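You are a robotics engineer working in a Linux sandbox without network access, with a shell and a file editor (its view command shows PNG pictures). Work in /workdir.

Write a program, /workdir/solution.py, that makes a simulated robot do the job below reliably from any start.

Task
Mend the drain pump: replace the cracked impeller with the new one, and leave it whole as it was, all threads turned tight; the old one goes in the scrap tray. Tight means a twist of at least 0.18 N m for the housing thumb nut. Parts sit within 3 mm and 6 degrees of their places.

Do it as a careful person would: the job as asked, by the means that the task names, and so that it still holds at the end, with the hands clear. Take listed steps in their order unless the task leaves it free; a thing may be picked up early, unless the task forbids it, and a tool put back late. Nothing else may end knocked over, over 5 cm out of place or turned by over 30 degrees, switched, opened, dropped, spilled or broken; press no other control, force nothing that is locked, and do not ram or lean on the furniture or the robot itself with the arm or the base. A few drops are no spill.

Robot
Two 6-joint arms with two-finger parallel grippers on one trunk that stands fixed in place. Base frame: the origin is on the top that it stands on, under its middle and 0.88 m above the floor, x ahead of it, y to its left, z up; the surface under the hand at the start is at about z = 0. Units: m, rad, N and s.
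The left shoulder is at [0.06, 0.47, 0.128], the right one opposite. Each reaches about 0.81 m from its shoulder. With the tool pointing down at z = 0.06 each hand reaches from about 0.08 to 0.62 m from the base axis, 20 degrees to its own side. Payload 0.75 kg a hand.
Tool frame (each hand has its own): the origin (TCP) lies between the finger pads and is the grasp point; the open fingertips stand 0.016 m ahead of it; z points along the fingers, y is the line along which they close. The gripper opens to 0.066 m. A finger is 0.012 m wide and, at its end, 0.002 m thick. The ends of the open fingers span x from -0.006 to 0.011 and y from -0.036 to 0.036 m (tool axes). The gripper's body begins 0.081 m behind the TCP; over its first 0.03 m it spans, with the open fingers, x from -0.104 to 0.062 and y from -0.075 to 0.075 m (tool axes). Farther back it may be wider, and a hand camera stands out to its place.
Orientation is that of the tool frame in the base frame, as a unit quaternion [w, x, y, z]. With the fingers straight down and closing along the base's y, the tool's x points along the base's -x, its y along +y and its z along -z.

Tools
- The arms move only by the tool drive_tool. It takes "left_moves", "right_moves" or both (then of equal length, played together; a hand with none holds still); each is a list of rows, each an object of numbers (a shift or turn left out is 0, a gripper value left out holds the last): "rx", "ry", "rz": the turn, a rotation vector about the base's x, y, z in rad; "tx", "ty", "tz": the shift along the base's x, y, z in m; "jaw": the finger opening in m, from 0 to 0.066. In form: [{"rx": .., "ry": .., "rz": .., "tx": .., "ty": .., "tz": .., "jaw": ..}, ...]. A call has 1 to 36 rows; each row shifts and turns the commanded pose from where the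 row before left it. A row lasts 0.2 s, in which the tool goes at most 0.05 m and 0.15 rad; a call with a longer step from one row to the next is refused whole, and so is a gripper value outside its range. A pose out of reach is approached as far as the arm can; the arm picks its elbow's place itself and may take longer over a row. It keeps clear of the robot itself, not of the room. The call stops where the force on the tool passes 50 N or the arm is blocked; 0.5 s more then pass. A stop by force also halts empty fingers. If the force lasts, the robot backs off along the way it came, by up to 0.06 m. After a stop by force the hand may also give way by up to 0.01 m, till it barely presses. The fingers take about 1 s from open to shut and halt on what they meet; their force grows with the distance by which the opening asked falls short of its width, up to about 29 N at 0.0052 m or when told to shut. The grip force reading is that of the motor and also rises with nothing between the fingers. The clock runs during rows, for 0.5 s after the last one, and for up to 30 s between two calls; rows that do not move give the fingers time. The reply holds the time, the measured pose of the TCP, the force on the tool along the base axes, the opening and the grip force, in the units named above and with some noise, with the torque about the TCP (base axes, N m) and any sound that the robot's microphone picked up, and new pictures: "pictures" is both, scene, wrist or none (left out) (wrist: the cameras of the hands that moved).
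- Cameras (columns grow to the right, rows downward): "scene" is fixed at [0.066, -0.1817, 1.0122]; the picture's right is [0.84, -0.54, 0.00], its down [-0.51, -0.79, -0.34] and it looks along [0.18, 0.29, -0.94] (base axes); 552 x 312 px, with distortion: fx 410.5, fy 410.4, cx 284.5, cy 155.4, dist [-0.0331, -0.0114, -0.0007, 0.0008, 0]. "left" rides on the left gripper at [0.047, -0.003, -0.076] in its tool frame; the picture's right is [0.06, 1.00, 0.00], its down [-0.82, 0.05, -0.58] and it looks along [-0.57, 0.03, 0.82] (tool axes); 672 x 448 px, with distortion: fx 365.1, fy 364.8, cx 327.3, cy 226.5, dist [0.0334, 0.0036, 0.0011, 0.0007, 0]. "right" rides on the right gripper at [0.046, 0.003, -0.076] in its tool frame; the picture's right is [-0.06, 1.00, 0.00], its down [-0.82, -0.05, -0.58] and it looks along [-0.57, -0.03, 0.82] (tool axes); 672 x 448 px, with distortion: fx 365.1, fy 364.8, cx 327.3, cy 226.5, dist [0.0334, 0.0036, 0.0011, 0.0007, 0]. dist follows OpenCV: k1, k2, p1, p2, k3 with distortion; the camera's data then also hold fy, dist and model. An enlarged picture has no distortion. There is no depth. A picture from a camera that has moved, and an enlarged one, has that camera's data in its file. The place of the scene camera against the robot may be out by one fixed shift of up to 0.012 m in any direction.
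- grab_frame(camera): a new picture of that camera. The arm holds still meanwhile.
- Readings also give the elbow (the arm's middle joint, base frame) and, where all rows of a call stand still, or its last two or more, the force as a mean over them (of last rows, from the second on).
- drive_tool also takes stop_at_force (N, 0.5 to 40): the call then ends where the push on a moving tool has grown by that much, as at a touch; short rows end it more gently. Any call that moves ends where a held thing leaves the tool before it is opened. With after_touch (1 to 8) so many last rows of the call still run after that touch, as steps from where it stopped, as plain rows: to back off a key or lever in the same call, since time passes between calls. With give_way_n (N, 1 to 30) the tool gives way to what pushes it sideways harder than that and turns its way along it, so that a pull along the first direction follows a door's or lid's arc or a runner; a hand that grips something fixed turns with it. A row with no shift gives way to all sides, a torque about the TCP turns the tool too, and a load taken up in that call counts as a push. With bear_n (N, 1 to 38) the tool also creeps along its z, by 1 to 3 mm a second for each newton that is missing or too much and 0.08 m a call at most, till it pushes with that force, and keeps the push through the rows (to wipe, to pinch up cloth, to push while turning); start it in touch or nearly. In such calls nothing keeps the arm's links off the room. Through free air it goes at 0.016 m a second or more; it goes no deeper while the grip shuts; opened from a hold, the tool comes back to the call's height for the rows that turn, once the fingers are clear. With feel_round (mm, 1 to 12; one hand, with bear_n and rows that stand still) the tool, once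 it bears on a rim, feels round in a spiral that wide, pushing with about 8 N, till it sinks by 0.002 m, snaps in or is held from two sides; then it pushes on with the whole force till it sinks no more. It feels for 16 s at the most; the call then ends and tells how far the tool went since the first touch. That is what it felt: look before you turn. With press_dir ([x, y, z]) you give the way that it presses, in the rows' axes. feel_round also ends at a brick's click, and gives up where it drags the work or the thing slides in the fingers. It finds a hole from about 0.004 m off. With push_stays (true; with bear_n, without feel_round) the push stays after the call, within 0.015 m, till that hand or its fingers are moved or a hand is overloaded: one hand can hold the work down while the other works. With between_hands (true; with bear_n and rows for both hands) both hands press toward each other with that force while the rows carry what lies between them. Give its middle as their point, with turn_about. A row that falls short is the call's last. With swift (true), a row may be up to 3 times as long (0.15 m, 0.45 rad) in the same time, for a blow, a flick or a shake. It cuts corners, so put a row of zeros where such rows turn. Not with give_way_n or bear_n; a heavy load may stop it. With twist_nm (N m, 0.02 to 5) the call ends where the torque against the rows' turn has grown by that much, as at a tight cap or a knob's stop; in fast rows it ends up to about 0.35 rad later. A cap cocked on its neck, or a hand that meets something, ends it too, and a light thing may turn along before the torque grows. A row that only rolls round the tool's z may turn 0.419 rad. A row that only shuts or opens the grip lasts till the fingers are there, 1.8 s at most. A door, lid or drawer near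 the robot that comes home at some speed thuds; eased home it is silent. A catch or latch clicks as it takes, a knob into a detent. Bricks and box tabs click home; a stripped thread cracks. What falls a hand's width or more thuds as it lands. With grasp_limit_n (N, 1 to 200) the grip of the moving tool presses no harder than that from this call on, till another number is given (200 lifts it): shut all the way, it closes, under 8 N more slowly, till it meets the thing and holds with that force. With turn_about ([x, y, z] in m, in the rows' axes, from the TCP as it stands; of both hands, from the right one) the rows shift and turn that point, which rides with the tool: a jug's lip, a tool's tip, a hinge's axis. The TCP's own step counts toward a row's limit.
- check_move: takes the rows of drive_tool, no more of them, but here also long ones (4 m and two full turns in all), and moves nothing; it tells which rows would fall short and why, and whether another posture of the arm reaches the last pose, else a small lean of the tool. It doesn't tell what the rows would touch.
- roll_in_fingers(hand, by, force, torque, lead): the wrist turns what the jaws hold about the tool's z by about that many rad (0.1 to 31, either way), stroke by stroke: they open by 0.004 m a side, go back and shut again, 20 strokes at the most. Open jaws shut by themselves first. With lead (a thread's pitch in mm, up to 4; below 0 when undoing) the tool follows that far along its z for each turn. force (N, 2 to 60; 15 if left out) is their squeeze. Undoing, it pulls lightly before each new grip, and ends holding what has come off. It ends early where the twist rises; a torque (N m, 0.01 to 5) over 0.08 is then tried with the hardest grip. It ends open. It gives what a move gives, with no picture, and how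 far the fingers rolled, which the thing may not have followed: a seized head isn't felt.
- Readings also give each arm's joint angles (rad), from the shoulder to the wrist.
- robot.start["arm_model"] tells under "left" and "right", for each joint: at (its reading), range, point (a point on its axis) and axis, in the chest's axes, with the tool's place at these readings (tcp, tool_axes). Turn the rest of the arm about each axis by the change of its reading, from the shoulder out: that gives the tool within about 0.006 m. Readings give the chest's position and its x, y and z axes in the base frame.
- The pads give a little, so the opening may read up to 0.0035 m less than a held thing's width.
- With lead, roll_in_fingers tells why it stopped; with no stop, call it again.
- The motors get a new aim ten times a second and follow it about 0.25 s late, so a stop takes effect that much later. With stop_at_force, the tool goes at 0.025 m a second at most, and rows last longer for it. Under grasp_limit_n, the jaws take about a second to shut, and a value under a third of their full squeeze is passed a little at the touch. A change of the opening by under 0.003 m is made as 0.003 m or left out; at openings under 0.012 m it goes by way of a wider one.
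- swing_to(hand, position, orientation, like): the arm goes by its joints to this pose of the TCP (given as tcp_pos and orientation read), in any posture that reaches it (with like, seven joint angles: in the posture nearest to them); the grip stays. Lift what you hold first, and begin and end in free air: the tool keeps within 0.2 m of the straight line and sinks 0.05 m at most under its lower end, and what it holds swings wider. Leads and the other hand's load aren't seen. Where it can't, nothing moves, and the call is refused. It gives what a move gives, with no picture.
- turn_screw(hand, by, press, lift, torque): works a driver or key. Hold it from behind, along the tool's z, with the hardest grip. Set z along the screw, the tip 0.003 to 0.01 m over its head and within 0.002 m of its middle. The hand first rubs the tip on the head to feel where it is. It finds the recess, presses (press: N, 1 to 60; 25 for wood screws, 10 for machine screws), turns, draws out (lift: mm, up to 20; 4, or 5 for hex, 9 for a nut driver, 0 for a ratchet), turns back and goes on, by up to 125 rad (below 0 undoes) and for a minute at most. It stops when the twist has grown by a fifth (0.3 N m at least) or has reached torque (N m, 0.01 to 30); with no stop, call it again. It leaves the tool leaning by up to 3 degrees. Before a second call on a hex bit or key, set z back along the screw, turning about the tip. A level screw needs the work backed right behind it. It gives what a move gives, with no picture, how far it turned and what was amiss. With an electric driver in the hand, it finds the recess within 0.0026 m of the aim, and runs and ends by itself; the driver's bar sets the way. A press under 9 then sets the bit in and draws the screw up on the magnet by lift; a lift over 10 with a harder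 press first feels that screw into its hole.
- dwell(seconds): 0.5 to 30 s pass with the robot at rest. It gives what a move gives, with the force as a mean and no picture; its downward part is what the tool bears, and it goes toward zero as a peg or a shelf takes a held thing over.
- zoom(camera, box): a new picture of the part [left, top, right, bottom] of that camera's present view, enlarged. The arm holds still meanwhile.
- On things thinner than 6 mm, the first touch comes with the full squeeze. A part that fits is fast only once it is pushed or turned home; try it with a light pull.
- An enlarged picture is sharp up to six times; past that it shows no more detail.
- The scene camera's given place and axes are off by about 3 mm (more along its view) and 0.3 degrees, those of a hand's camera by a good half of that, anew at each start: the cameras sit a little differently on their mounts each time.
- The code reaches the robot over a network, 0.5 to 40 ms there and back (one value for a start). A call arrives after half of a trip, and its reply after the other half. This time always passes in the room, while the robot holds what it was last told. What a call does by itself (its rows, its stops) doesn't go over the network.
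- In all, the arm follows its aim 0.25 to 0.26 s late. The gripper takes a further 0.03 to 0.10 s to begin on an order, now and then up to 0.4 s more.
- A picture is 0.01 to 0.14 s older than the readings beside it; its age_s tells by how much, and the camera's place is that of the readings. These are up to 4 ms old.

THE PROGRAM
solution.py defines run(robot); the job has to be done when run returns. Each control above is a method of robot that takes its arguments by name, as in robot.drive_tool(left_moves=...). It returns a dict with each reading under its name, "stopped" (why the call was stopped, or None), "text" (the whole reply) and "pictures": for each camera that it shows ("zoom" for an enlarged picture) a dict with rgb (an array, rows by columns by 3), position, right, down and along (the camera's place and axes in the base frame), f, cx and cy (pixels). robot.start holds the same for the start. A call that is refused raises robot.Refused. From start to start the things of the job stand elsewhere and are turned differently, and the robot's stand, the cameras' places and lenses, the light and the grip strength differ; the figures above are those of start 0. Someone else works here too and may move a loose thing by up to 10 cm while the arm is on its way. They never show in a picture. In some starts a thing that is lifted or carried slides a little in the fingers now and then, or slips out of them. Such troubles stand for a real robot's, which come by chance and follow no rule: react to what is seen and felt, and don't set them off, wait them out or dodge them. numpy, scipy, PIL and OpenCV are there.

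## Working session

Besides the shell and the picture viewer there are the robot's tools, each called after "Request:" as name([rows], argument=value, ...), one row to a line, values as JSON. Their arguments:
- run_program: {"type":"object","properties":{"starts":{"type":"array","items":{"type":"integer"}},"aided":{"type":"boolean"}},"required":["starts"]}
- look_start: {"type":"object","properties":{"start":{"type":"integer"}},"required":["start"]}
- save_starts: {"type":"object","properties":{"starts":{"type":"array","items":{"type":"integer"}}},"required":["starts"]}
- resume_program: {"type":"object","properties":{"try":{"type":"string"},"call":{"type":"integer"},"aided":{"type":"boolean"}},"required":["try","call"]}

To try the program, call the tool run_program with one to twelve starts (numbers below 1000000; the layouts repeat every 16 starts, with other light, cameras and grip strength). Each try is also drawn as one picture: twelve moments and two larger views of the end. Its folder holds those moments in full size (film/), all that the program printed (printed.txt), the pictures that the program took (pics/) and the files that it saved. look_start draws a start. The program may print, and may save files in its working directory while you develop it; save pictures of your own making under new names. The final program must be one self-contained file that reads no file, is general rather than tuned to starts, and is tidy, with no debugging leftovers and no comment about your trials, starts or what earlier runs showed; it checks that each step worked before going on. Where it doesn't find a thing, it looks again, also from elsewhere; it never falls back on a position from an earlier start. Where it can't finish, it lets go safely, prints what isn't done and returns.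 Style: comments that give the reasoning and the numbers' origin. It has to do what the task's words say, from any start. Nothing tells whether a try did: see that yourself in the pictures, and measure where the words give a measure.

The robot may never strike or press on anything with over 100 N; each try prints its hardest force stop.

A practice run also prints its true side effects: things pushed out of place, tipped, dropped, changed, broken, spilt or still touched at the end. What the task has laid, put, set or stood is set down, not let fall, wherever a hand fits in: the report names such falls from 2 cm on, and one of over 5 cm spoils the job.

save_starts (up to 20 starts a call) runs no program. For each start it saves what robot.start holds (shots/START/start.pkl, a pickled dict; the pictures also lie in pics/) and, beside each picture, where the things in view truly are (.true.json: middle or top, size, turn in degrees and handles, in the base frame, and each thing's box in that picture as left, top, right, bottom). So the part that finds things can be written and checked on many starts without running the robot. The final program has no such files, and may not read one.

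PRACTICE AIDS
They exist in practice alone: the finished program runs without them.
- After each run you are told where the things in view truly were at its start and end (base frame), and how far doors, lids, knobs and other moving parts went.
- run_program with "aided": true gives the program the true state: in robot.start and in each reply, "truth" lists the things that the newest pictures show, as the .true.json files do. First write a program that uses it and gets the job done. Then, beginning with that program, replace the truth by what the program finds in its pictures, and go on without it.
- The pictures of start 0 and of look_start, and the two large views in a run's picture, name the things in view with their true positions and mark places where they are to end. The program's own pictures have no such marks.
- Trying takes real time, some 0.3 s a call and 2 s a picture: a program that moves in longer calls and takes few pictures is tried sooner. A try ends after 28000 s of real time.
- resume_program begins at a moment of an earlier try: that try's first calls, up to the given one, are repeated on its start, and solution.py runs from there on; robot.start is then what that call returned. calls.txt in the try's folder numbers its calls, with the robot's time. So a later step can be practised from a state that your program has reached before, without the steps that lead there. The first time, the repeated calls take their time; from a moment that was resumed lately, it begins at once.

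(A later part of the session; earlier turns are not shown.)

View /workdir/pics/all_scene.png

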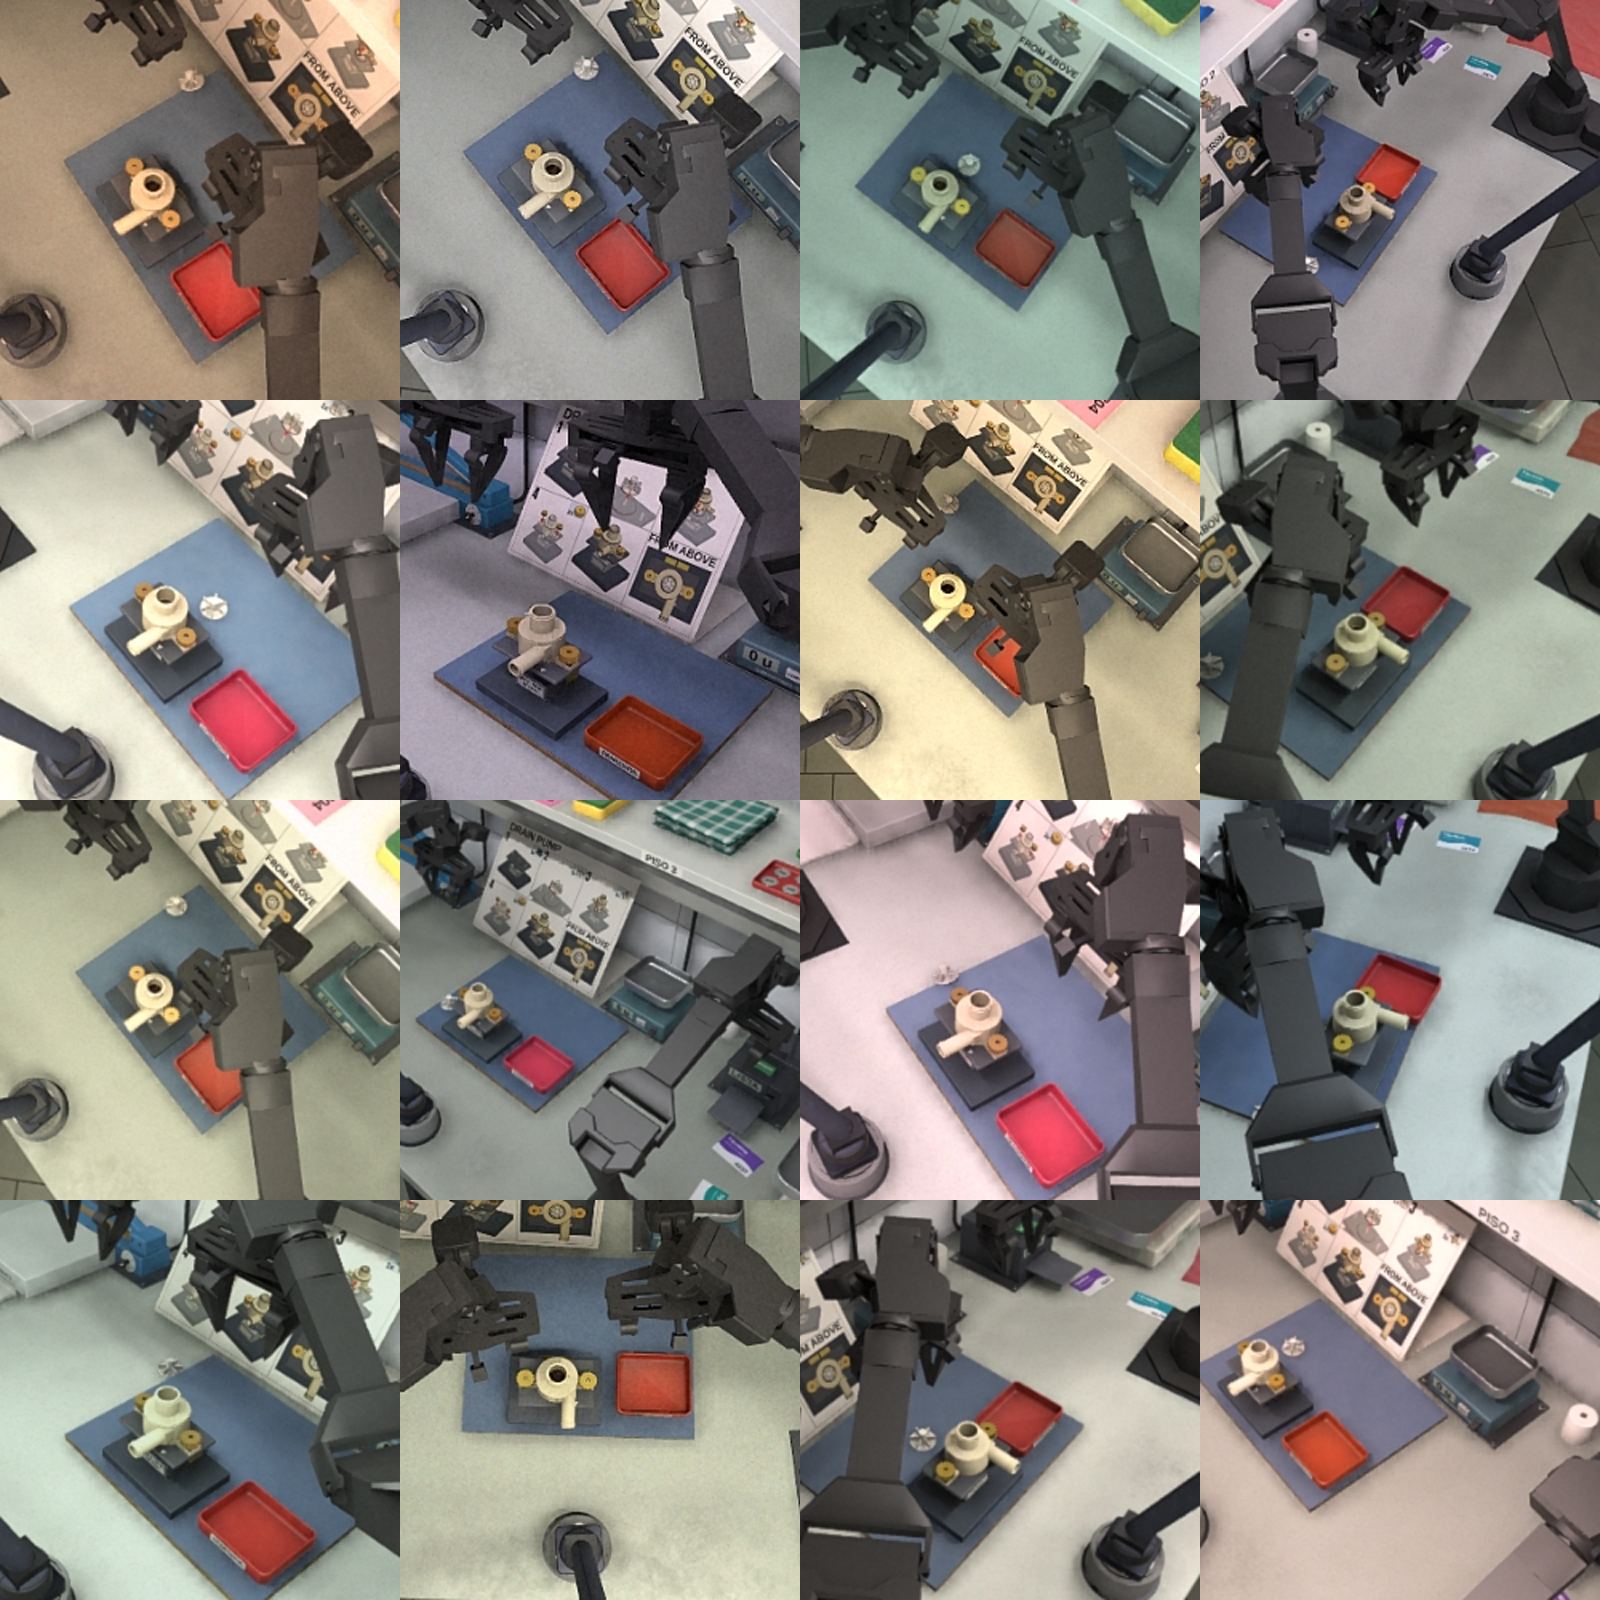

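```bash
cd /workdir && cat > solution.py <<'E'
import numpy as np, os, time, sys
from scipy.spatial.transform import Rotation as Rot
def R_of(r,h):
    q=r[h+'_orientation']; return Rot.from_quat([q[1],q[2],q[3],q[0]])
DOWN=Rot.from_matrix(np.diag([-1.,1,-1]))
def rows(dp,dr,jaw=None):
    n=int(max(1,np.ceil(np.linalg.norm(dp)/0.03),np.ceil(np.linalg.norm(dr)/0.12)))
    d=dict(zip(['tx','ty','tz','rx','ry','rz'],map(float,np.r_[dp,dr]/n)))
    if jaw is not None: d['jaw']=jaw
    return [dict(d) for _ in range(n)]
def run(robot):
    print(os.getcwd(),os.listdir('.'),sys.version)
    print([a for a in dir(robot) if not a.startswith('_')])
    r=robot.start
    cmd={h:[np.array(r[h+'_tcp_pos']),R_of(r,h)] for h in ['left','right']}
    def go(h,p,R,jaw=None,**k):
        p=np.array(p)
        r=robot.drive_tool(**{h+'_moves':rows(p-cmd[h][0],(R*cmd[h][1].inv()).as_rotvec(),jaw)},**k)
        cmd[h]=[p,R]
        print(h,p,'err',np.round(np.array(r[h+'_tcp_pos'])-p,4),np.degrees((R_of(r,h)*R.inv()).as_rotvec()).round(2),r[h+'_ft_force'],r[h+'_wrist_torque'],r[h+'_joint angles'],r['stopped'])
        return r
    r=go('right',[0.25,-0.3,0.3],DOWN)
    print(r['text']); print(r.keys())
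    r=go('left',[0.36,0.186,0.30],Rot.from_euler('y',-25,degrees=True)*DOWN,pictures='both')
    for b in [[100,50,340,210],[330,50,570,210],[100,200,340,360],[330,200,570,360]]:
        z=robot.zoom(camera='left',box=b)
    print(z['text'],{k:(v if k!='rgb' else v.shape) for k,v in z['pictures']['zoom'].items()})
    for p,yaw,pit in [([0.18,0.055,0.22],0,0),([0.25,0.055,0.19],0,0),([0.26,0.055,0.2],0,30),([0.25,0.13,0.19],-90,0),([0.25,0.2,0.13],-90,-30),([0.25,0.2,0.2],-90,0),([0.25,0.102,0.16],-90,0),([0.25,0.102,0.2],-90,0),([0.40,0.2,0.2],0,0),([0.41,0.214,0.08],0,0)]:
        r=go('left',p,Rot.from_euler('yz',[pit,yaw],degrees=True)*DOWN,pictures='wrist')
E
```

```text
(no output)
```

Request:
run_program(starts=[0], aided=true)

```text
start 0: the program ran to its end; ended at 22 s after 16 calls; force stops 0; side effects: none; picture: runs/003_start0/film.png
truly, at the start (base frame, m): pump housing middle [0.23, 0.055, 0.125], turned -90.0 degrees; new impeller middle [0.436, 0.214, 0.02], turned -155.0 degrees; housing thumb nut middle [0.25, 0.102, 0.108], turned -90.0 degrees; housing thumb nut middle [0.25, 0.008, 0.108], turned -90.0 degrees; cracked impeller middle [0.25, 0.055, 0.113], turned -90.0 degrees; drainer scrap top [0.265, -0.105, 0.016], turned -90.0 degrees; scrap tray middle [0.265, -0.105, 0.024], turned -90.0 degrees; drain pump motor middle [0.25, 0.055, 0.064], turned -90.0 degrees; sponge middle [0.459, -0.065, 0.556]; drain pump work board middle [0.335, 0.016, 0.006], turned -90.0 degrees; order card middle [0.46, 0.036, 0.541], turned -180.0 degrees; drain pump leaflet middle [0.605, 0.186, 0.133], turned -90.0 degrees; counter zero key middle [0.507, -0.192, 0.033], slid to -0.0 (shut 0.0, open 0.003); token counter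 switch middle [0.5, -0.227, 0.029], turned to -0.0 degrees (shut 0.0, open 40.0); token counter weighing pan middle [0.585, -0.174, 0.085], slid to 0.0 (shut -0.002, open 0.024); ink pad middle [0.605, -0.083, 0.548], turned -88.0 degrees
truly, at the end (base frame, m): pump housing middle [0.23, 0.055, 0.125], turned -90.0 degrees; new impeller middle [0.434, 0.222, 0.018], turned -150.0 degrees; housing thumb nut middle [0.25, 0.102, 0.108], turned -90.0 degrees; housing thumb nut middle [0.25, 0.008, 0.108], turned -90.0 degrees; cracked impeller middle [0.25, 0.055, 0.113], turned -90.0 degrees; drainer scrap top [0.265, -0.105, 0.016], turned -90.0 degrees; drain pump leaflet middle [0.605, 0.186, 0.133], turned -90.0 degrees; drain pump motor middle [0.25, 0.055, 0.064], turned -90.0 degrees; drain pump work board middle [0.335, 0.016, 0.006], turned -90.0 degrees; sealer time dial middle [0.541, 0.526, 0.027], turned to 180.0 degrees (shut 0.0, open 180.0); scrap tray middle [0.265, -0.105, 0.024], turned -90.0 degrees; token counter switch middle [0.5, -0.227, 0.029], turned to -0.0 degrees (shut 0.0, open 40.0); print key middle [0.518, -0.474, 0.098], slid to -0.0 (shut 0.0, open 0.003); wash card middle [0.246, -0.535, 0.001], turned -175.0 degrees; folded tea towel middle [0.55, -0.254, 0.548], turned -89.0 degrees; counter zero key middle [0.507, -0.192, 0.033], slid to -0.0 (shut 0.0, open 0.003)
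truly, parts that move: counter zero key slides from 0 (shut) to 3 (open) mm: -0 at the start, -0 to -0 on the way, -0 at the end; token counter switch turns from 0 (shut) to 40 (open) degrees: -0 at the start, -0 to -0 on the way, -0 at the end; token counter weighing pan slides from -2 (shut) to 24 (open) mm: 0 at the start, 0 to 0 on the way, 0 at the end; print key slides from 0 (shut) to 3 (open) mm: -0 at the start, -0 to -0 on the way, -0 at the end; ticket printer switch turns from 0 (shut) to 40 (open) degrees: 40 at the start, 40 to 40 on the way, 40 at the end; sealer time dial turns from 0 (shut) to 180 (open) degrees: 180 at the start, 180 to 180 on the way, 180 at the end
_orientation', 'left_ft_force', 'left_wrist_torque', 'left_gripper_width', 'left_grasp_force', 'left_joint angles', 'left_elbow', 'right_tcp_pos', 'right_orientation', 'right_ft_force', 'right_wrist_torque', 'right_gripper_width', 'right_grasp_force', 'right_joint angles', 'right_elbow', "right joints allow a turn about the tool's z of", 'chest position', 'chest axes', 'truth', 'pictures'])
left [0.36  0.186 0.3  ] err [ 0.0016 -0.0001 -0.0046] [ 0.39  0.63 -0.15] [4.5, -5.4, 3.9] [0.02, 0.15, -0.04] [0.916, 0.016, 0.0, 1.386, -0.339, 1.482, 0.897] None
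2.81 times; it has an f, cx and cy of its own {'position': array([0.2881, 0.1823, 0.3448]), 'right': array([-0.0511,  0.9985, -0.0183]), 'down': array([0.5048, 0.0417, 0.8623]), 'along': array([ 0.8618,  0.0348, -0.5061]), 'f': 1026.4, 'cx': -3.5, 'cy': 74.5, 'age_s': 0.119, 'rgb': (448, 672, 3)}
left [0.18  0.055 0.22 ] err [ 0.0011  0.0043 -0.0011] [ 0.57 -0.57 -0.34] [-2.4, 8.0, -3.4] [-0.05, -0.05, -0.07] [1.29, 0.243, 0.0, 1.281, -0.012, 1.625, 1.285] None
left [0.25  0.055 0.19 ] err [-0.0032  0.0052 -0.0016] [ 0.8  -0.34  0.  ] [-3.9, 7.6, -3.2] [0.12, 0.01, 0.09] [1.148, 0.326, 0.0, 1.262, -0.01, 1.566, 1.148] None
left [0.26  0.055 0.2  ] err [-0.0027  0.0022 -0.0024] [ 0.61 -0.34  0.07] [-5.2, 6.8, -2.7] [-0.01, -0.1, 0.06] [0.951, 0.562, 0.0, 0.939, 0.44, 1.934, 1.051] None
left [0.25 0.13 0.19] err [ 0.0015  0.0013 -0.0034] [0.65 1.78 0.97] [3.3, -5.1, 1.7] [0.01, 0.06, 0.07] [1.045, 0.124, 0.0, 1.555, 0.021, 1.491, -0.513] None
left [0.25 0.2  0.13] err [-0.0021  0.0017 -0.0001] [ 0.41  1.7  -0.87] [3.9, -4.0, 0.2] [0.07, 0.07, -0.01] [0.717, -0.236, 0.0, 2.255, 0.543, 0.867, -1.164] None
left [0.25 0.2  0.2 ] err [-0.0027  0.0053 -0.0009] [-0.32  1.62 -0.  ] [-2.2, 4.9, -2.4] [-0.05, 0.01, -0.06] [0.939, -0.103, 0.0, 1.785, 0.026, 1.473, -0.635] None
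left [0.25  0.102 0.16 ] err [-0.0019  0.0078 -0.0011] [ 0.32  1.62 -0.16] [-2.1, 6.5, -2.4] [0.09, 0.06, -0.08] [1.079, 0.188, 0.0, 1.56, 0.021, 1.412, -0.499] None
left [0.25  0.102 0.2  ] err [-0.0004  0.005  -0.0068] [ 0.65  1.78 -0.  ] [-0.9, 2.9, -3.3] [-0.1, 0.02, -0.09] [1.079, 0.19, 0.0, 1.442, 0.021, 1.536, -0.496] None
left [0.4 0.2 0.2] err [-0.0047  0.0015 -0.001 ] [ 0.    0.34 -0.8 ] [-6.3, 4.3, -3.4] [-0.1, 0.0, -0.07] [0.674, 0.244, 0.0, 1.346, 0.003, 1.555, 0.658] None
left [0.41  0.214 0.08 ] err [-0.0041  0.0003  0.004 ] [-0.46 -0.34 -0.23] [-0.3, -0.8, 2.0] [0.01, 0.04, 0.14] [0.635, 0.314, 0.0, 1.635, 0.005, 1.182, 0.63] None
```

```bash
cd /workdir && ls -R runs/003_start0 | head -80; head -c 5000 runs/003_start0/printed.txt; cat runs/003_start0/calls.txt | cut -c1-200
```

```text
runs/003_start0:
calls.txt
film
film.png
pics
printed.txt
solution.py

runs/003_start0/film:
00_0s.png
01_0s.png
02_4s.png
03_4s.png
04_4s.png
05_12s.png
06_12s.png
07_17s.png
08_17s.png
09_17s.png
10_22s.png
11_22s.png

runs/003_start0/pics:
000_left.json
000_left.png
000_right.json
000_right.png
000_scene.json
000_scene.png
002_left.json
002_left.png
002_scene.json
002_scene.png
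003_zoom.json
003_zoom.png
004_zoom.json
004_zoom.png
005_zoom.json
005_zoom.png
006_zoom.json
006_zoom.png
007_left.json
007_left.png
008_left.json
008_left.png
009_left.json
009_left.png
010_left.json
010_left.png
012_left.json
012_left.png
013_left.json
013_left.png
014_left.json
014_left.png
015_left.json
015_left.png
017_left.json
017_left.png
018_left.json
018_left.png
/workdir/runs/003_start0 ['.link', 'solution.py', 'printed.txt', 'pics'] 3.13.15 (main, Aug  5 2026, 12:25:43) [GCC 15.3.0]
['Refused', 'start']
right [ 0.25 -0.3   0.3 ] err [0.0006 0.0015 0.0048] [0.69 0.   0.11] [2.2, 3.0, 3.0] [0.0, -0.04, -0.06] [0.726, -0.314, 0.0, 1.639, 0.009, 1.808, 0.726] None
time: 2.1
left_tcp_pos: [0.2991, 0.1895, 0.3051]
left_orientation: [-0.008, 0.002, 1.0, 0.008]
left_ft_force: [-1.3, 1.2, -1.2]
left_wrist_torque: [0.01, -0.08, 0.02]
left_gripper_width: 0.0659
left_grasp_force: 0.1
left_joint angles: [0.864, 0.084, 0.0, 1.208, 0.002, 1.873, 0.86]
left_elbow: [0.1149, 0.4061, 0.4219]
right_tcp_pos: [0.2506, -0.2985, 0.3048]
right_orientation: [0.0, -0.001, 1.0, 0.006]
right_ft_force: [2.2, 3.0, 3.0]
right_wrist_torque: [0.0, -0.04, -0.06]
right_gripper_width: 0.0659
right_grasp_force: 0.0
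right_joint angles: [0.726, -0.314, 0.0, 1.639, 0.009, 1.808, 0.726]
right_elbow: [0.0331, -0.494, 0.432]
right joints allow a turn about the tool's z of: [2.269, -3.665]
chest position: [-0.0, -0.0, 0.1279]
chest axes: [[1.0, 0.0, 0.0], [0.0, 1.0, 0.0], [0.0, 0.0, 1.0]]
dict_keys(['stopped', 'text', 'time', 'left_tcp_pos', 'left_orientation', 'left_ft_force', 'left_wrist_torque', 'left_gripper_width', 'left_grasp_force', 'left_joint angles', 'left_elbow', 'right_tcp_pos', 'right_orientation', 'right_ft_force', 'right_wrist_torque', 'right_gripper_width', 'right_grasp_force', 'right_joint angles', 'right_elbow', "right joints allow a turn about the tool's z of", 'chest position', 'chest axes', 'truth', 'pictures'])
left [0.36  0.186 0.3  ] err [ 0.0016 -0.0001 -0.0046] [ 0.39  0.63 -0.15] [4.5, -5.4, 3.9] [0.02, 0.15, -0.04] [0.916, 0.016, 0.0, 1.386, -0.339, 1.482, 0.897] None
2.81 times; it has an f, cx and cy of its own {'position': array([0.2881, 0.1823, 0.3448]), 'right': array([-0.0511,  0.9985, -0.0183]), 'down': array([0.5048, 0.0417, 0.8623]), 'along': array([ 0.8618,  0.0348, -0.5061]), 'f': 1026.4, 'cx': -3.5, 'cy': 74.5, 'age_s': 0.119, 'rgb': (448, 672, 3)}
left [0.18  0.055 0.22 ] err [ 0.0011  0.0043 -0.0011] [ 0.57 -0.57 -0.34] [-2.4, 8.0, -3.4] [-0.05, -0.05, -0.07] [1.29, 0.243, 0.0, 1.281, -0.012, 1.625, 1.285] None
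left [0.25  0.055 0.19 ] err [-0.0032  0.0052 -0.0016] [ 0.8  -0.34  0.  ] [-3.9, 7.6, -3.2] [0.12, 0.01, 0.09] [1.148, 0.326, 0.0, 1.262, -0.01, 1.566, 1.148] None
left [0.26  0.055 0.2  ] err [-0.0027  0.0022 -0.0024] [ 0.61 -0.34  0.07] [-5.2, 6.8, -2.7] [-0.01, -0.1, 0.06] [0.951, 0.562, 0.0, 0.939, 0.44, 1.934, 1.051] None
left [0.25 0.13 0.19] err [ 0.0015  0.0013 -0.0034] [0.65 1.78 0.97] [3.3, -5.1, 1.7] [0.01, 0.06, 0.07] [1.045, 0.124, 0.0, 1.555, 0.021, 1.491, -0.513] None
left [0.25 0.2  0.13] err [-0.0021  0.0017 -0.0001] [ 0.41  1.7  -0.87] [3.9, -4.0, 0.2] [0.07, 0.07, -0.01] [0.717, -0.236, 0.0, 2.255, 0.543, 0.867, -1.164] None
left [0.25 0.2  0.2 ] err [-0.0027  0.0053 -0.0009] [-0.32  1.62 -0.  ] [-2.2, 4.9, -2.4] [-0.05, 0.01, -0.06] [0.939, -0.103, 0.0, 1.785, 0.026, 1.473, -0.635] None
left [0.25  0.102 0.16 ] err [-0.0019  0.0078 -0.0011] [ 0.32  1.62 -0.16] [-2.1, 6.5, -2.4] [0.09, 0.06, -0.08] [1.079, 0.188, 0.0, 1.56, 0.021, 1.412, -0.499] None
left [0.25  0.102 0.2  ] err [-0.0004  0.005  -0.0068] [ 0.65  1.78 -0.  ] [-0.9, 2.9, -3.3] [-0.1, 0.02, -0.09] [1.079, 0.19, 0.0, 1.442, 0.021, 1.536, -0.496] None
left [0.4 0.2 0.2] err [-0.0047  0.0015 -0.001 ] [ 0.    0.34 -0.8 ] [-6.3, 4.3, -3.4] [-0.1, 0.0, -0.07] [0.674, 0.244, 0.0, 1.346, 0.003, 1.555, 0.658] None
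left [0.41  0.214 0.08 ] err [-0.0041  0.0003  0.004 ] [-0.46 -0.34 -0.23] [-0.3, -0.8, 2.0] [0.01, 0.04, 0.14] [0.635, 0.314, 0.0, 1.635, 0.005, 1.182, 0.63] None
1 2.1 s drive_tool
2 3.5 s drive_tool
3 3.6 s zoom
4 3.6 s zoom
5 3.6 s zoom
6 3.6 s zoom
7 5.7 s drive_tool
8 6.9 s drive_tool
9 8.5 s drive_tool
10 11.8 s drive_tool
11 13.3 s drive_tool
12 14.8 s drive_tool
13 16.2 s drive_tool
14 17.1 s drive_tool
15 20.4 s drive_tool
16 21.9 s drive_tool
```

View /workdir/runs/003_start0/film.png

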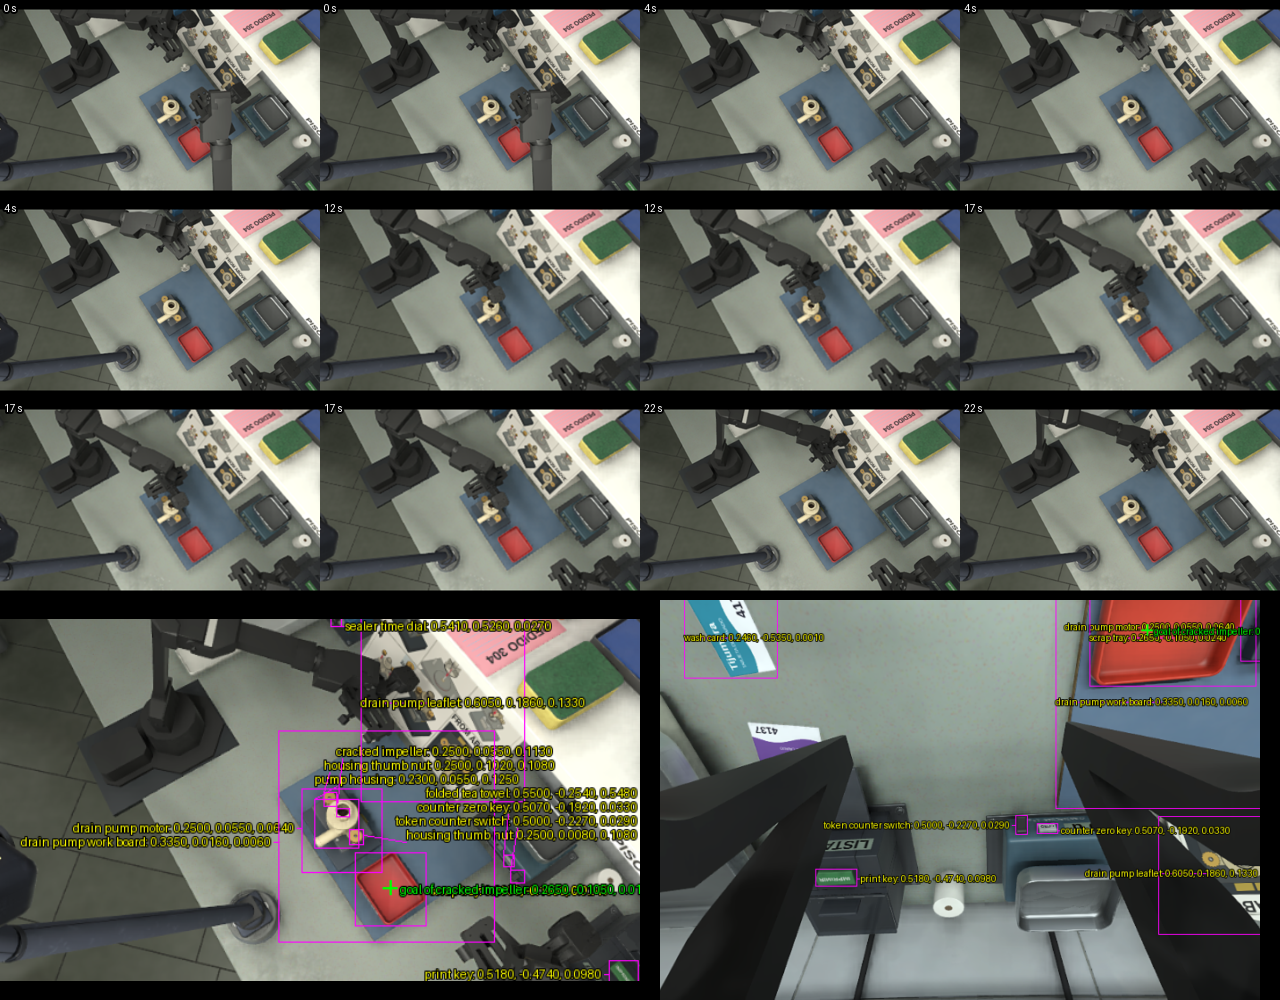

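```bash
cd /workdir && cat > mont.py <<'E'
import sys,cv2,numpy as np,os
# usage: mont.py out cols scale [flip] files...
out,cols,sc=sys.argv[1],int(sys.argv[2]),float(sys.argv[3]); fs=sys.argv[4:]
flip=fs[0]=='flip'
if flip: fs=fs[1:]
ims=[]
for f in fs:
    i=cv2.imread(f)
    if flip: i=i[::-1,::-1].copy()
    i=cv2.resize(i,None,fx=sc,fy=sc,interpolation=cv2.INTER_AREA if sc<1 else cv2.INTER_CUBIC)
    cv2.putText(i,os.path.basename(f)[:-4],(3,14),0,0.45,(0,255,255),1)
    ims.append(i)
H=max(i.shape[0] for i in ims);W=max(i.shape[1] for i in ims)
rows=(len(ims)+cols-1)//cols
o=np.zeros((rows*H,cols*W,3),np.uint8)
for k,i in enumerate(ims): o[k//cols*H:k//cols*H+i.shape[0],k%cols*W:k%cols*W+i.shape[1]]=i
cv2.imwrite(out,o)
E
P=runs/003_start0/pics; python3 mont.py pics/m1.png 2 1 flip $P/006_zoom.png $P/005_zoom.png $P/004_zoom.png $P/003_zoom.png;  python3 mont.py pics/m2.png 2 1 flip $P/00[789]_left.png $P/01[0248]_left.png $P/002_left.png
```

```text
(no output)
```

View /workdir/pics/m1.png

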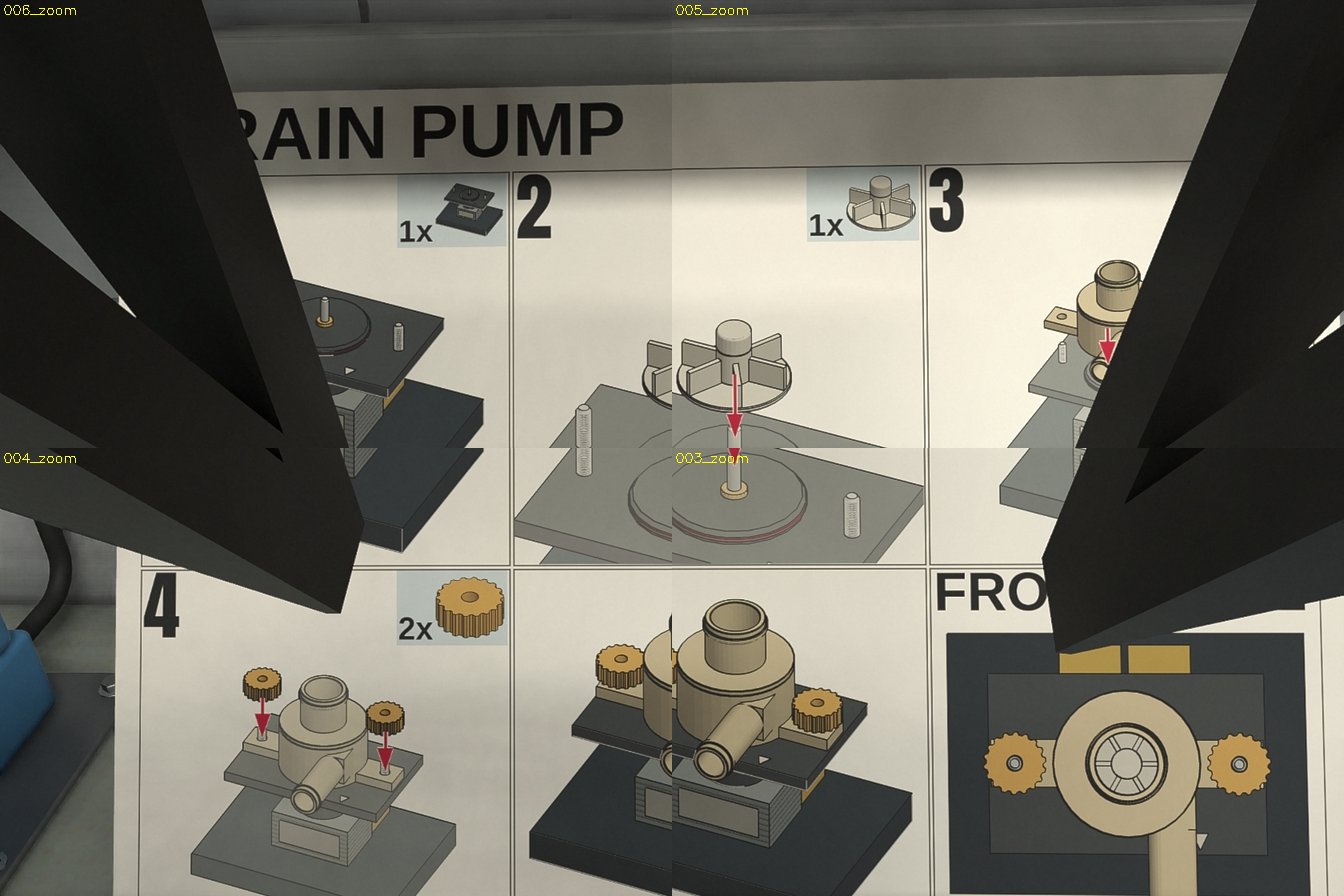

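View /workdir/pics/m2.png

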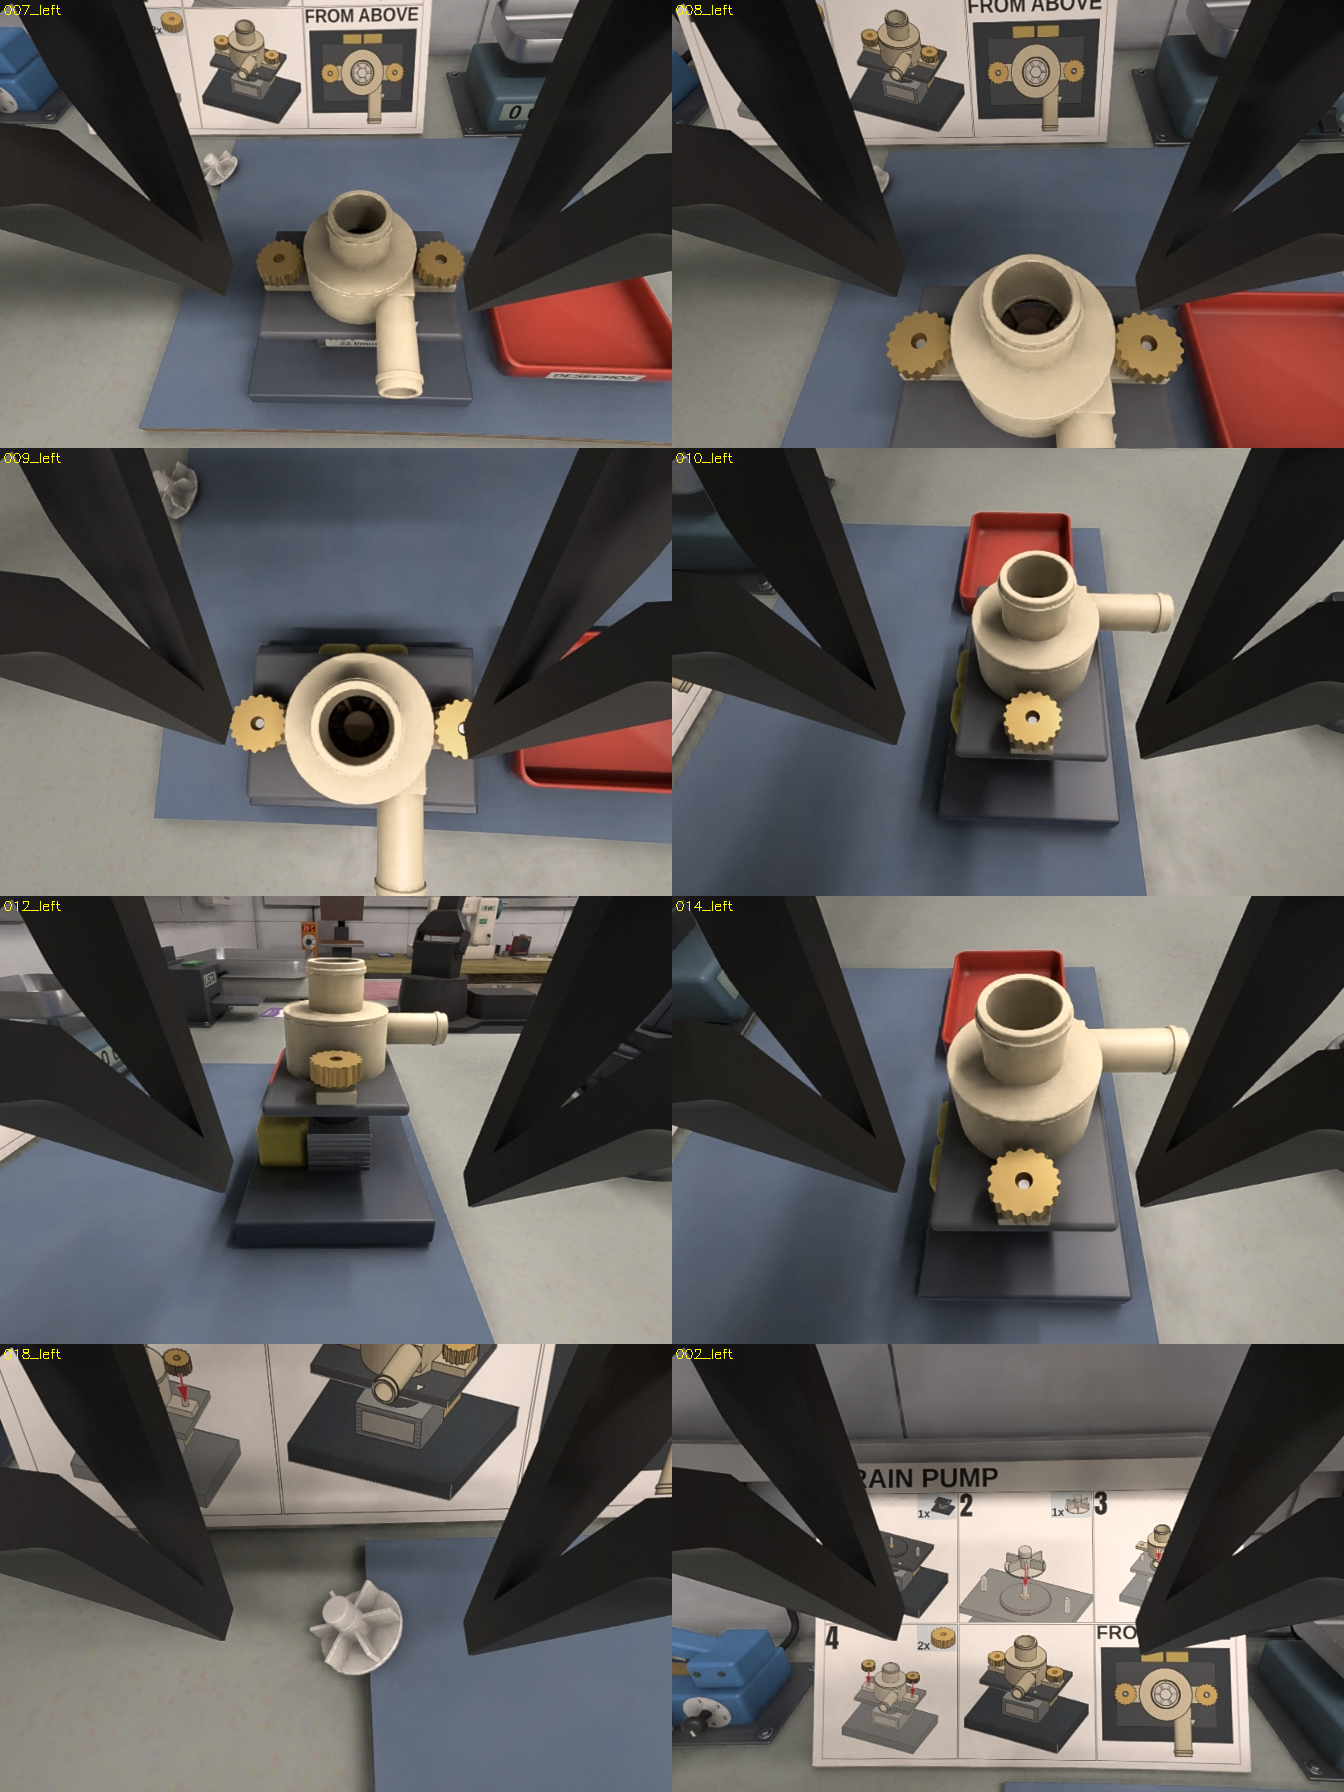

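```bash
mkdir -p /workdir/dev && cd /workdir && cat > dev/vis.py <<'E'
import numpy as np, cv2, json
from scipy.spatial.transform import Rotation as Rot
from scipy.optimize import least_squares
def pose(R=None,p=(0,0,0)):
    T=np.eye(4)
    if R is not None: T[:3,:3]=R
    T[:3,3]=p; return T
def rot(v): return cv2.Rodrigues(np.asarray(v,float))[0]
def rotvec(R): return Rot.from_matrix(R[:3,:3]).as_rotvec()
inv=np.linalg.inv
def apply(T,P): return np.asarray(P)@T[:3,:3].T+T[:3,3]
class View:
    def __init__(s,pic):
        s.K=np.array([[pic['f'],0,pic['cx']],[0,pic.get('fy',pic['f']),pic['cy']],[0,0,1.]])
        rgb=np.ascontiguousarray(pic['rgb'])
        if pic.get('dist') is not None: rgb=cv2.undistort(rgb,s.K,np.array(pic['dist'],float))
        s.rgb=rgb
        R=np.array([pic['right'],pic['down'],pic['along']],float).T
        u,_,v=np.linalg.svd(R)
        s.T=pose(u@v,pic['position'])
        s.f=pic['f']
        s.img=cv2.GaussianBlur(np.sqrt(rgb.astype(np.float32)+4)*16,(0,0),0.7)
    def px(s,Pc):
        Pc=np.asarray(Pc)
        return (Pc[...,:2]/Pc[...,2:])*s.K[[0,1],[0,1]]+s.K[:2,2]
    def ray(s,uv):
        uv=np.asarray(uv,float)
        d=(uv-s.K[:2,2])/s.K[[0,1],[0,1]]
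        return np.concatenate([d,np.ones(d.shape[:-1]+(1,))],-1)
def load(path):
    d=json.load(open(path[:-4]+'.json')); d['rgb']=cv2.imread(path)[...,::-1]; return d
E
cat > solution.py <<'E'
import numpy as np, os, time, sys, pickle
sys.path.insert(0,'/workdir/dev')
from vis import *
def R_of(r,h):
    q=r[h+'_orientation']; return Rot.from_quat([q[1],q[2],q[3],q[0]])
DOWN=Rot.from_matrix(np.diag([-1.,1,-1]))
def rows(dp,dr,jaw=None):
    n=int(max(1,np.ceil(np.linalg.norm(dp)/0.03),np.ceil(np.linalg.norm(dr)/0.12)))
    d=dict(zip(['tx','ty','tz','rx','ry','rz'],map(float,np.r_[dp,dr]/n)))
    if jaw is not None: d['jaw']=jaw
    return [dict(d) for _ in range(n)]+[{},{}]
def run(robot):
    r=robot.start
    log=[]
    cmd={h:[np.array(r[h+'_tcp_pos']),R_of(r,h)] for h in ['left','right']}
    def go(h,p,R,jaw=None,**k):
        p=np.array(p)
        t=time.time()
        r=robot.drive_tool(**{h+'_moves':rows(p-cmd[h][0],(R*cmd[h][1].inv()).as_rotvec(),jaw)},**k)
        cmd[h]=[p,R]
        print(round(time.time()-t,2),h,p,'err',np.round(np.array(r[h+'_tcp_pos'])-p,4),np.degrees((R_of(r,h)*R.inv()).as_rotvec()).round(2),r[h+'_gripper_width'],r[h+'_grasp_force'],r['stopped'])
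        log.append(r)
        return r
    r=go('right',[0.25,-0.3,0.3],DOWN)
    for p,yaw,pit in [([0.13,0.055,0.26],0,0),([0.16,0.055,0.16],0,-10),([0.16,0.055,0.09],0,-30),([0.17,0.12,0.12],-40,-20),([0.25,0.18,0.10],-90,-35),([0.25,0.13,0.16],-90,0),([0.31,0.13,0.13],-135,-15),([0.33,0.055,0.15],-180,-10),([0.3,0.055,0.2],-180,0),([0.25,0.13,0.22],-90,0)]:
        r=go('left',p,Rot.from_euler('yz',[pit,yaw],degrees=True)*DOWN,pictures='wrist')
    L=Rot.from_euler('yz',[0,-90],degrees=True)*DOWN
    for j in [0.066,0.05,0.035,0.025,0.012,0.0]:
        go('left',[0.25,0.3,0.05],L,jaw=j)
        go('left',[0.25,0.3,0.05],L,pictures='wrist')
    go('left',[0.36,0.25,0.2],L,jaw=0.025)
    go('left',[0.36,0.05,0.2],L)
    Rr=Rot.from_euler('yz',[-50,90],degrees=True)*DOWN
    go('right',[0.36,-0.2,0.2],Rr)
    go('right',[0.36,-0.07,0.2],Rr,pictures='wrist')
    go('left',[0.36,0.05,0.2],DOWN)
    log.append(robot.grab_frame(camera='right'))
    print(log[-1].keys())
    pickle.dump(log,open('log.pkl','wb'))
E
```

```text
(no output)
```

Request:
run_program(starts=[0], aided=true)

```text
start 0: the program ran to its end; ended at 55 s after 29 calls; force stops 0; side effects: none; picture: runs/004_start0/film.png
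truly, at the start (base frame, m): pump housing middle [0.23, 0.055, 0.125], turned -90.0 degrees; new impeller middle [0.436, 0.214, 0.02], turned -155.0 degrees; housing thumb nut middle [0.25, 0.102, 0.108], turned -90.0 degrees; housing thumb nut middle [0.25, 0.008, 0.108], turned -90.0 degrees; cracked impeller middle [0.25, 0.055, 0.113], turned -90.0 degrees; drainer scrap top [0.265, -0.105, 0.016], turned -90.0 degrees; scrap tray middle [0.265, -0.105, 0.024], turned -90.0 degrees; drain pump motor middle [0.25, 0.055, 0.064], turned -90.0 degrees; sponge middle [0.459, -0.065, 0.556]; drain pump work board middle [0.335, 0.016, 0.006], turned -90.0 degrees; order card middle [0.46, 0.036, 0.541], turned -180.0 degrees; drain pump leaflet middle [0.605, 0.186, 0.133], turned -90.0 degrees; counter zero key middle [0.507, -0.192, 0.033], slid to -0.0 (shut 0.0, open 0.003); token counter switch middle [0.5, -0.227, 0.029], turned to -0.0 degrees (shut 0.0, open 40.0); token counter weighing pan middle [0.585, -0.174, 0.085], slid to 0.0 (shut -0.002, open 0.024); ink pad middle [0.605, -0.083, 0.548], turned -88.0 degrees
truly, at the end (base frame, m): pump housing middle [0.23, 0.055, 0.125], turned -90.0 degrees; new impeller middle [0.436, 0.214, 0.02], turned -155.0 degrees; housing thumb nut middle [0.25, 0.102, 0.108], turned -90.0 degrees; housing thumb nut middle [0.25, 0.008, 0.108], turned -90.0 degrees; cracked impeller middle [0.25, 0.055, 0.113], turned -90.0 degrees; drainer scrap top [0.265, -0.105, 0.016], turned -90.0 degrees; drain pump motor middle [0.25, 0.055, 0.064], turned -90.0 degrees; drain pump work board middle [0.335, 0.016, 0.006], turned -90.0 degrees; scrap tray middle [0.265, -0.105, 0.024], turned -90.0 degrees; token counter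 weighing pan middle [0.585, -0.174, 0.085], slid to 0.0 (shut -0.002, open 0.024); drain pump leaflet middle [0.605, 0.186, 0.133], turned -90.0 degrees; order card middle [0.46, 0.036, 0.541], turned -180.0 degrees; sponge middle [0.459, -0.065, 0.556]; ink pad middle [0.605, -0.083, 0.548], turned -88.0 degrees; ticket roll middle [0.646, -0.339, 0.028], turned 90.0 degrees; peg tray middle [0.615, 0.061, 0.555], turned -90.0 degrees
truly, parts that move: counter zero key slides from 0 (shut) to 3 (open) mm: -0 at the start, -0 to -0 on the way, -0 at the end; token counter switch turns from 0 (shut) to 40 (open) degrees: -0 at the start, -0 to -0 on the way, -0 at the end; token counter weighing pan slides from -2 (shut) to 24 (open) mm: 0 at the start, 0 to 0 on the way, 0 at the end; print key slides from 0 (shut) to 3 (open) mm: -0 at the start, -0 to -0 on the way, -0 at the end; ticket printer switch turns from 0 (shut) to 40 (open) degrees: 40 at the start, 40 to 40 on the way, 40 at the end
.  ] 0.0659 0.1 None
1.87 left [0.16  0.055 0.16 ] err [ 0.0011  0.0021 -0.0002] [ 0.35 -0.33 -0.08] 0.0659 0.1 None
1.61 left [0.16  0.055 0.09 ] err [-0.0002  0.0029  0.0038] [-0.19 -0.27 -0.17] 0.0659 0.1 None
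2.01 left [0.17 0.12 0.12] err [-0.0023  0.0018 -0.0012] [ 0.25  0.04 -0.33] 0.0659 0.0 None
2.69 left [0.25 0.18 0.1 ] err [-0.0027  0.0016  0.0052] [-0.41  0.85 -0.52] 0.0659 0.1 None
2.06 left [0.25 0.13 0.16] err [-0.0019  0.0052 -0.0012] [ 0.16  1.3  -0.  ] 0.0659 0.1 None
2.3 left [0.31 0.13 0.13] err [-0.0045  0.0042 -0.0008] [1.15 1.79 0.2 ] 0.0659 0.0 None
2.35 left [0.33  0.055 0.15 ] err [-0.0002  0.0043 -0.0012] [1.9  1.36 0.64] 0.0659 0.1 None
1.45 left [0.3   0.055 0.2  ] err [ 0.0005  0.0005 -0.0085] [ 2.52  2.18 -0.  ] 0.0659 0.0 None
3.2 left [0.25 0.13 0.22] err [ 0.0021  0.0012 -0.0035] [ 0.73  1.7  -0.  ] 0.0659 0.2 None
2.07 left [0.25 0.3  0.05] err [-0.0027  0.0017  0.0023] [ 0.08  1.54 -0.  ] 0.0659 0.0 None
1.16 left [0.25 0.3  0.05] err [-0.0028  0.0018  0.0022] [ 0.08  1.54 -0.  ] 0.0659 0.1 None
0.96 left [0.25 0.3  0.05] err [-0.0026  0.002   0.002 ] [-0.08  1.54 -0.16] 0.05 0.1 None
1.29 left [0.25 0.3  0.05] err [-0.0026  0.002   0.002 ] [-0.08  1.54 -0.16] 0.05 0.0 None
0.92 left [0.25 0.3  0.05] err [-0.0024  0.0022  0.002 ] [-0.    1.62 -0.16] 0.0352 0.0 None
1.12 left [0.25 0.3  0.05] err [-0.0024  0.0022  0.002 ] [-0.    1.62 -0.16] 0.0352 0.0 None
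0.88 left [0.25 0.3  0.05] err [-0.0023  0.0024  0.002 ] [-0.    1.46 -0.16] 0.0252 0.0 None
1.18 left [0.25 0.3  0.05] err [-0.0023  0.0024  0.002 ] [-0.    1.46 -0.16] 0.0252 0.1 None
0.9 left [0.25 0.3  0.05] err [-0.0021  0.0023  0.0019] [-0.08  1.54 -0.16] 0.0118 0.0 None
1.18 left [0.25 0.3  0.05] err [-0.0021  0.0023  0.0019] [-0.08  1.54 -0.16] 0.0118 0.1 None
0.88 left [0.25 0.3  0.05] err [-0.002   0.0025  0.0019] [-0.    1.46 -0.16] 0.0 22.8 None
1.17 left [0.25 0.3  0.05] err [-0.002   0.0025  0.0019] [-0.    1.46 -0.16] 0.0 22.6 None
1.76 left [0.36 0.25 0.2 ] err [-0.0043  0.0031 -0.0005] [-0.16  1.78 -0.  ] 0.0252 0.1 None
1.93 left [0.36 0.05 0.2 ] err [-0.0008  0.0052 -0.003 ] [ 0.41  1.7  -0.16] 0.0252 0.1 None
3.07 right [ 0.36 -0.2   0.2 ] err [-0.0068 -0.002   0.0002] [-0.13  1.99  1.11] 0.0659 0.1 None
2.47 right [ 0.36 -0.07  0.2 ] err [-0.0027 -0.0053 -0.0018] [-0.31  1.66  1.04] 0.0659 0.0 None
2.91 left [0.36 0.05 0.2 ] err [ 0.0014  0.0035 -0.0072] [0.8  0.34 0.  ] 0.0252 0.1 None
dict_keys(['stopped', 'text', 'taken', 'truth', 'pictures'])
```

```bash
cd /workdir && P=runs/004_start0/pics; ls $P | grep png | tr '\n' ' '; F=($(ls $P/*.png | tail -n +4)); python3 mont.py pics/m1.png 3 0.8 flip ${F[@]:0:9};  python3 mont.py pics/m2.png 2 0.8 flip ${F[13]} ${F[15]} ${F[16]} ${F[17]}
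```

```text
000_left.png 000_right.png 000_scene.png 002_left.png 004_left.png 005_left.png 006_left.png 008_left.png 009_left.png 010_left.png 012_left.png 013_left.png 014_left.png 017_left.png 020_left.png 022_left.png 024_left.png 027_left.png 029_left.png 035_right.png 038_right.png 
```

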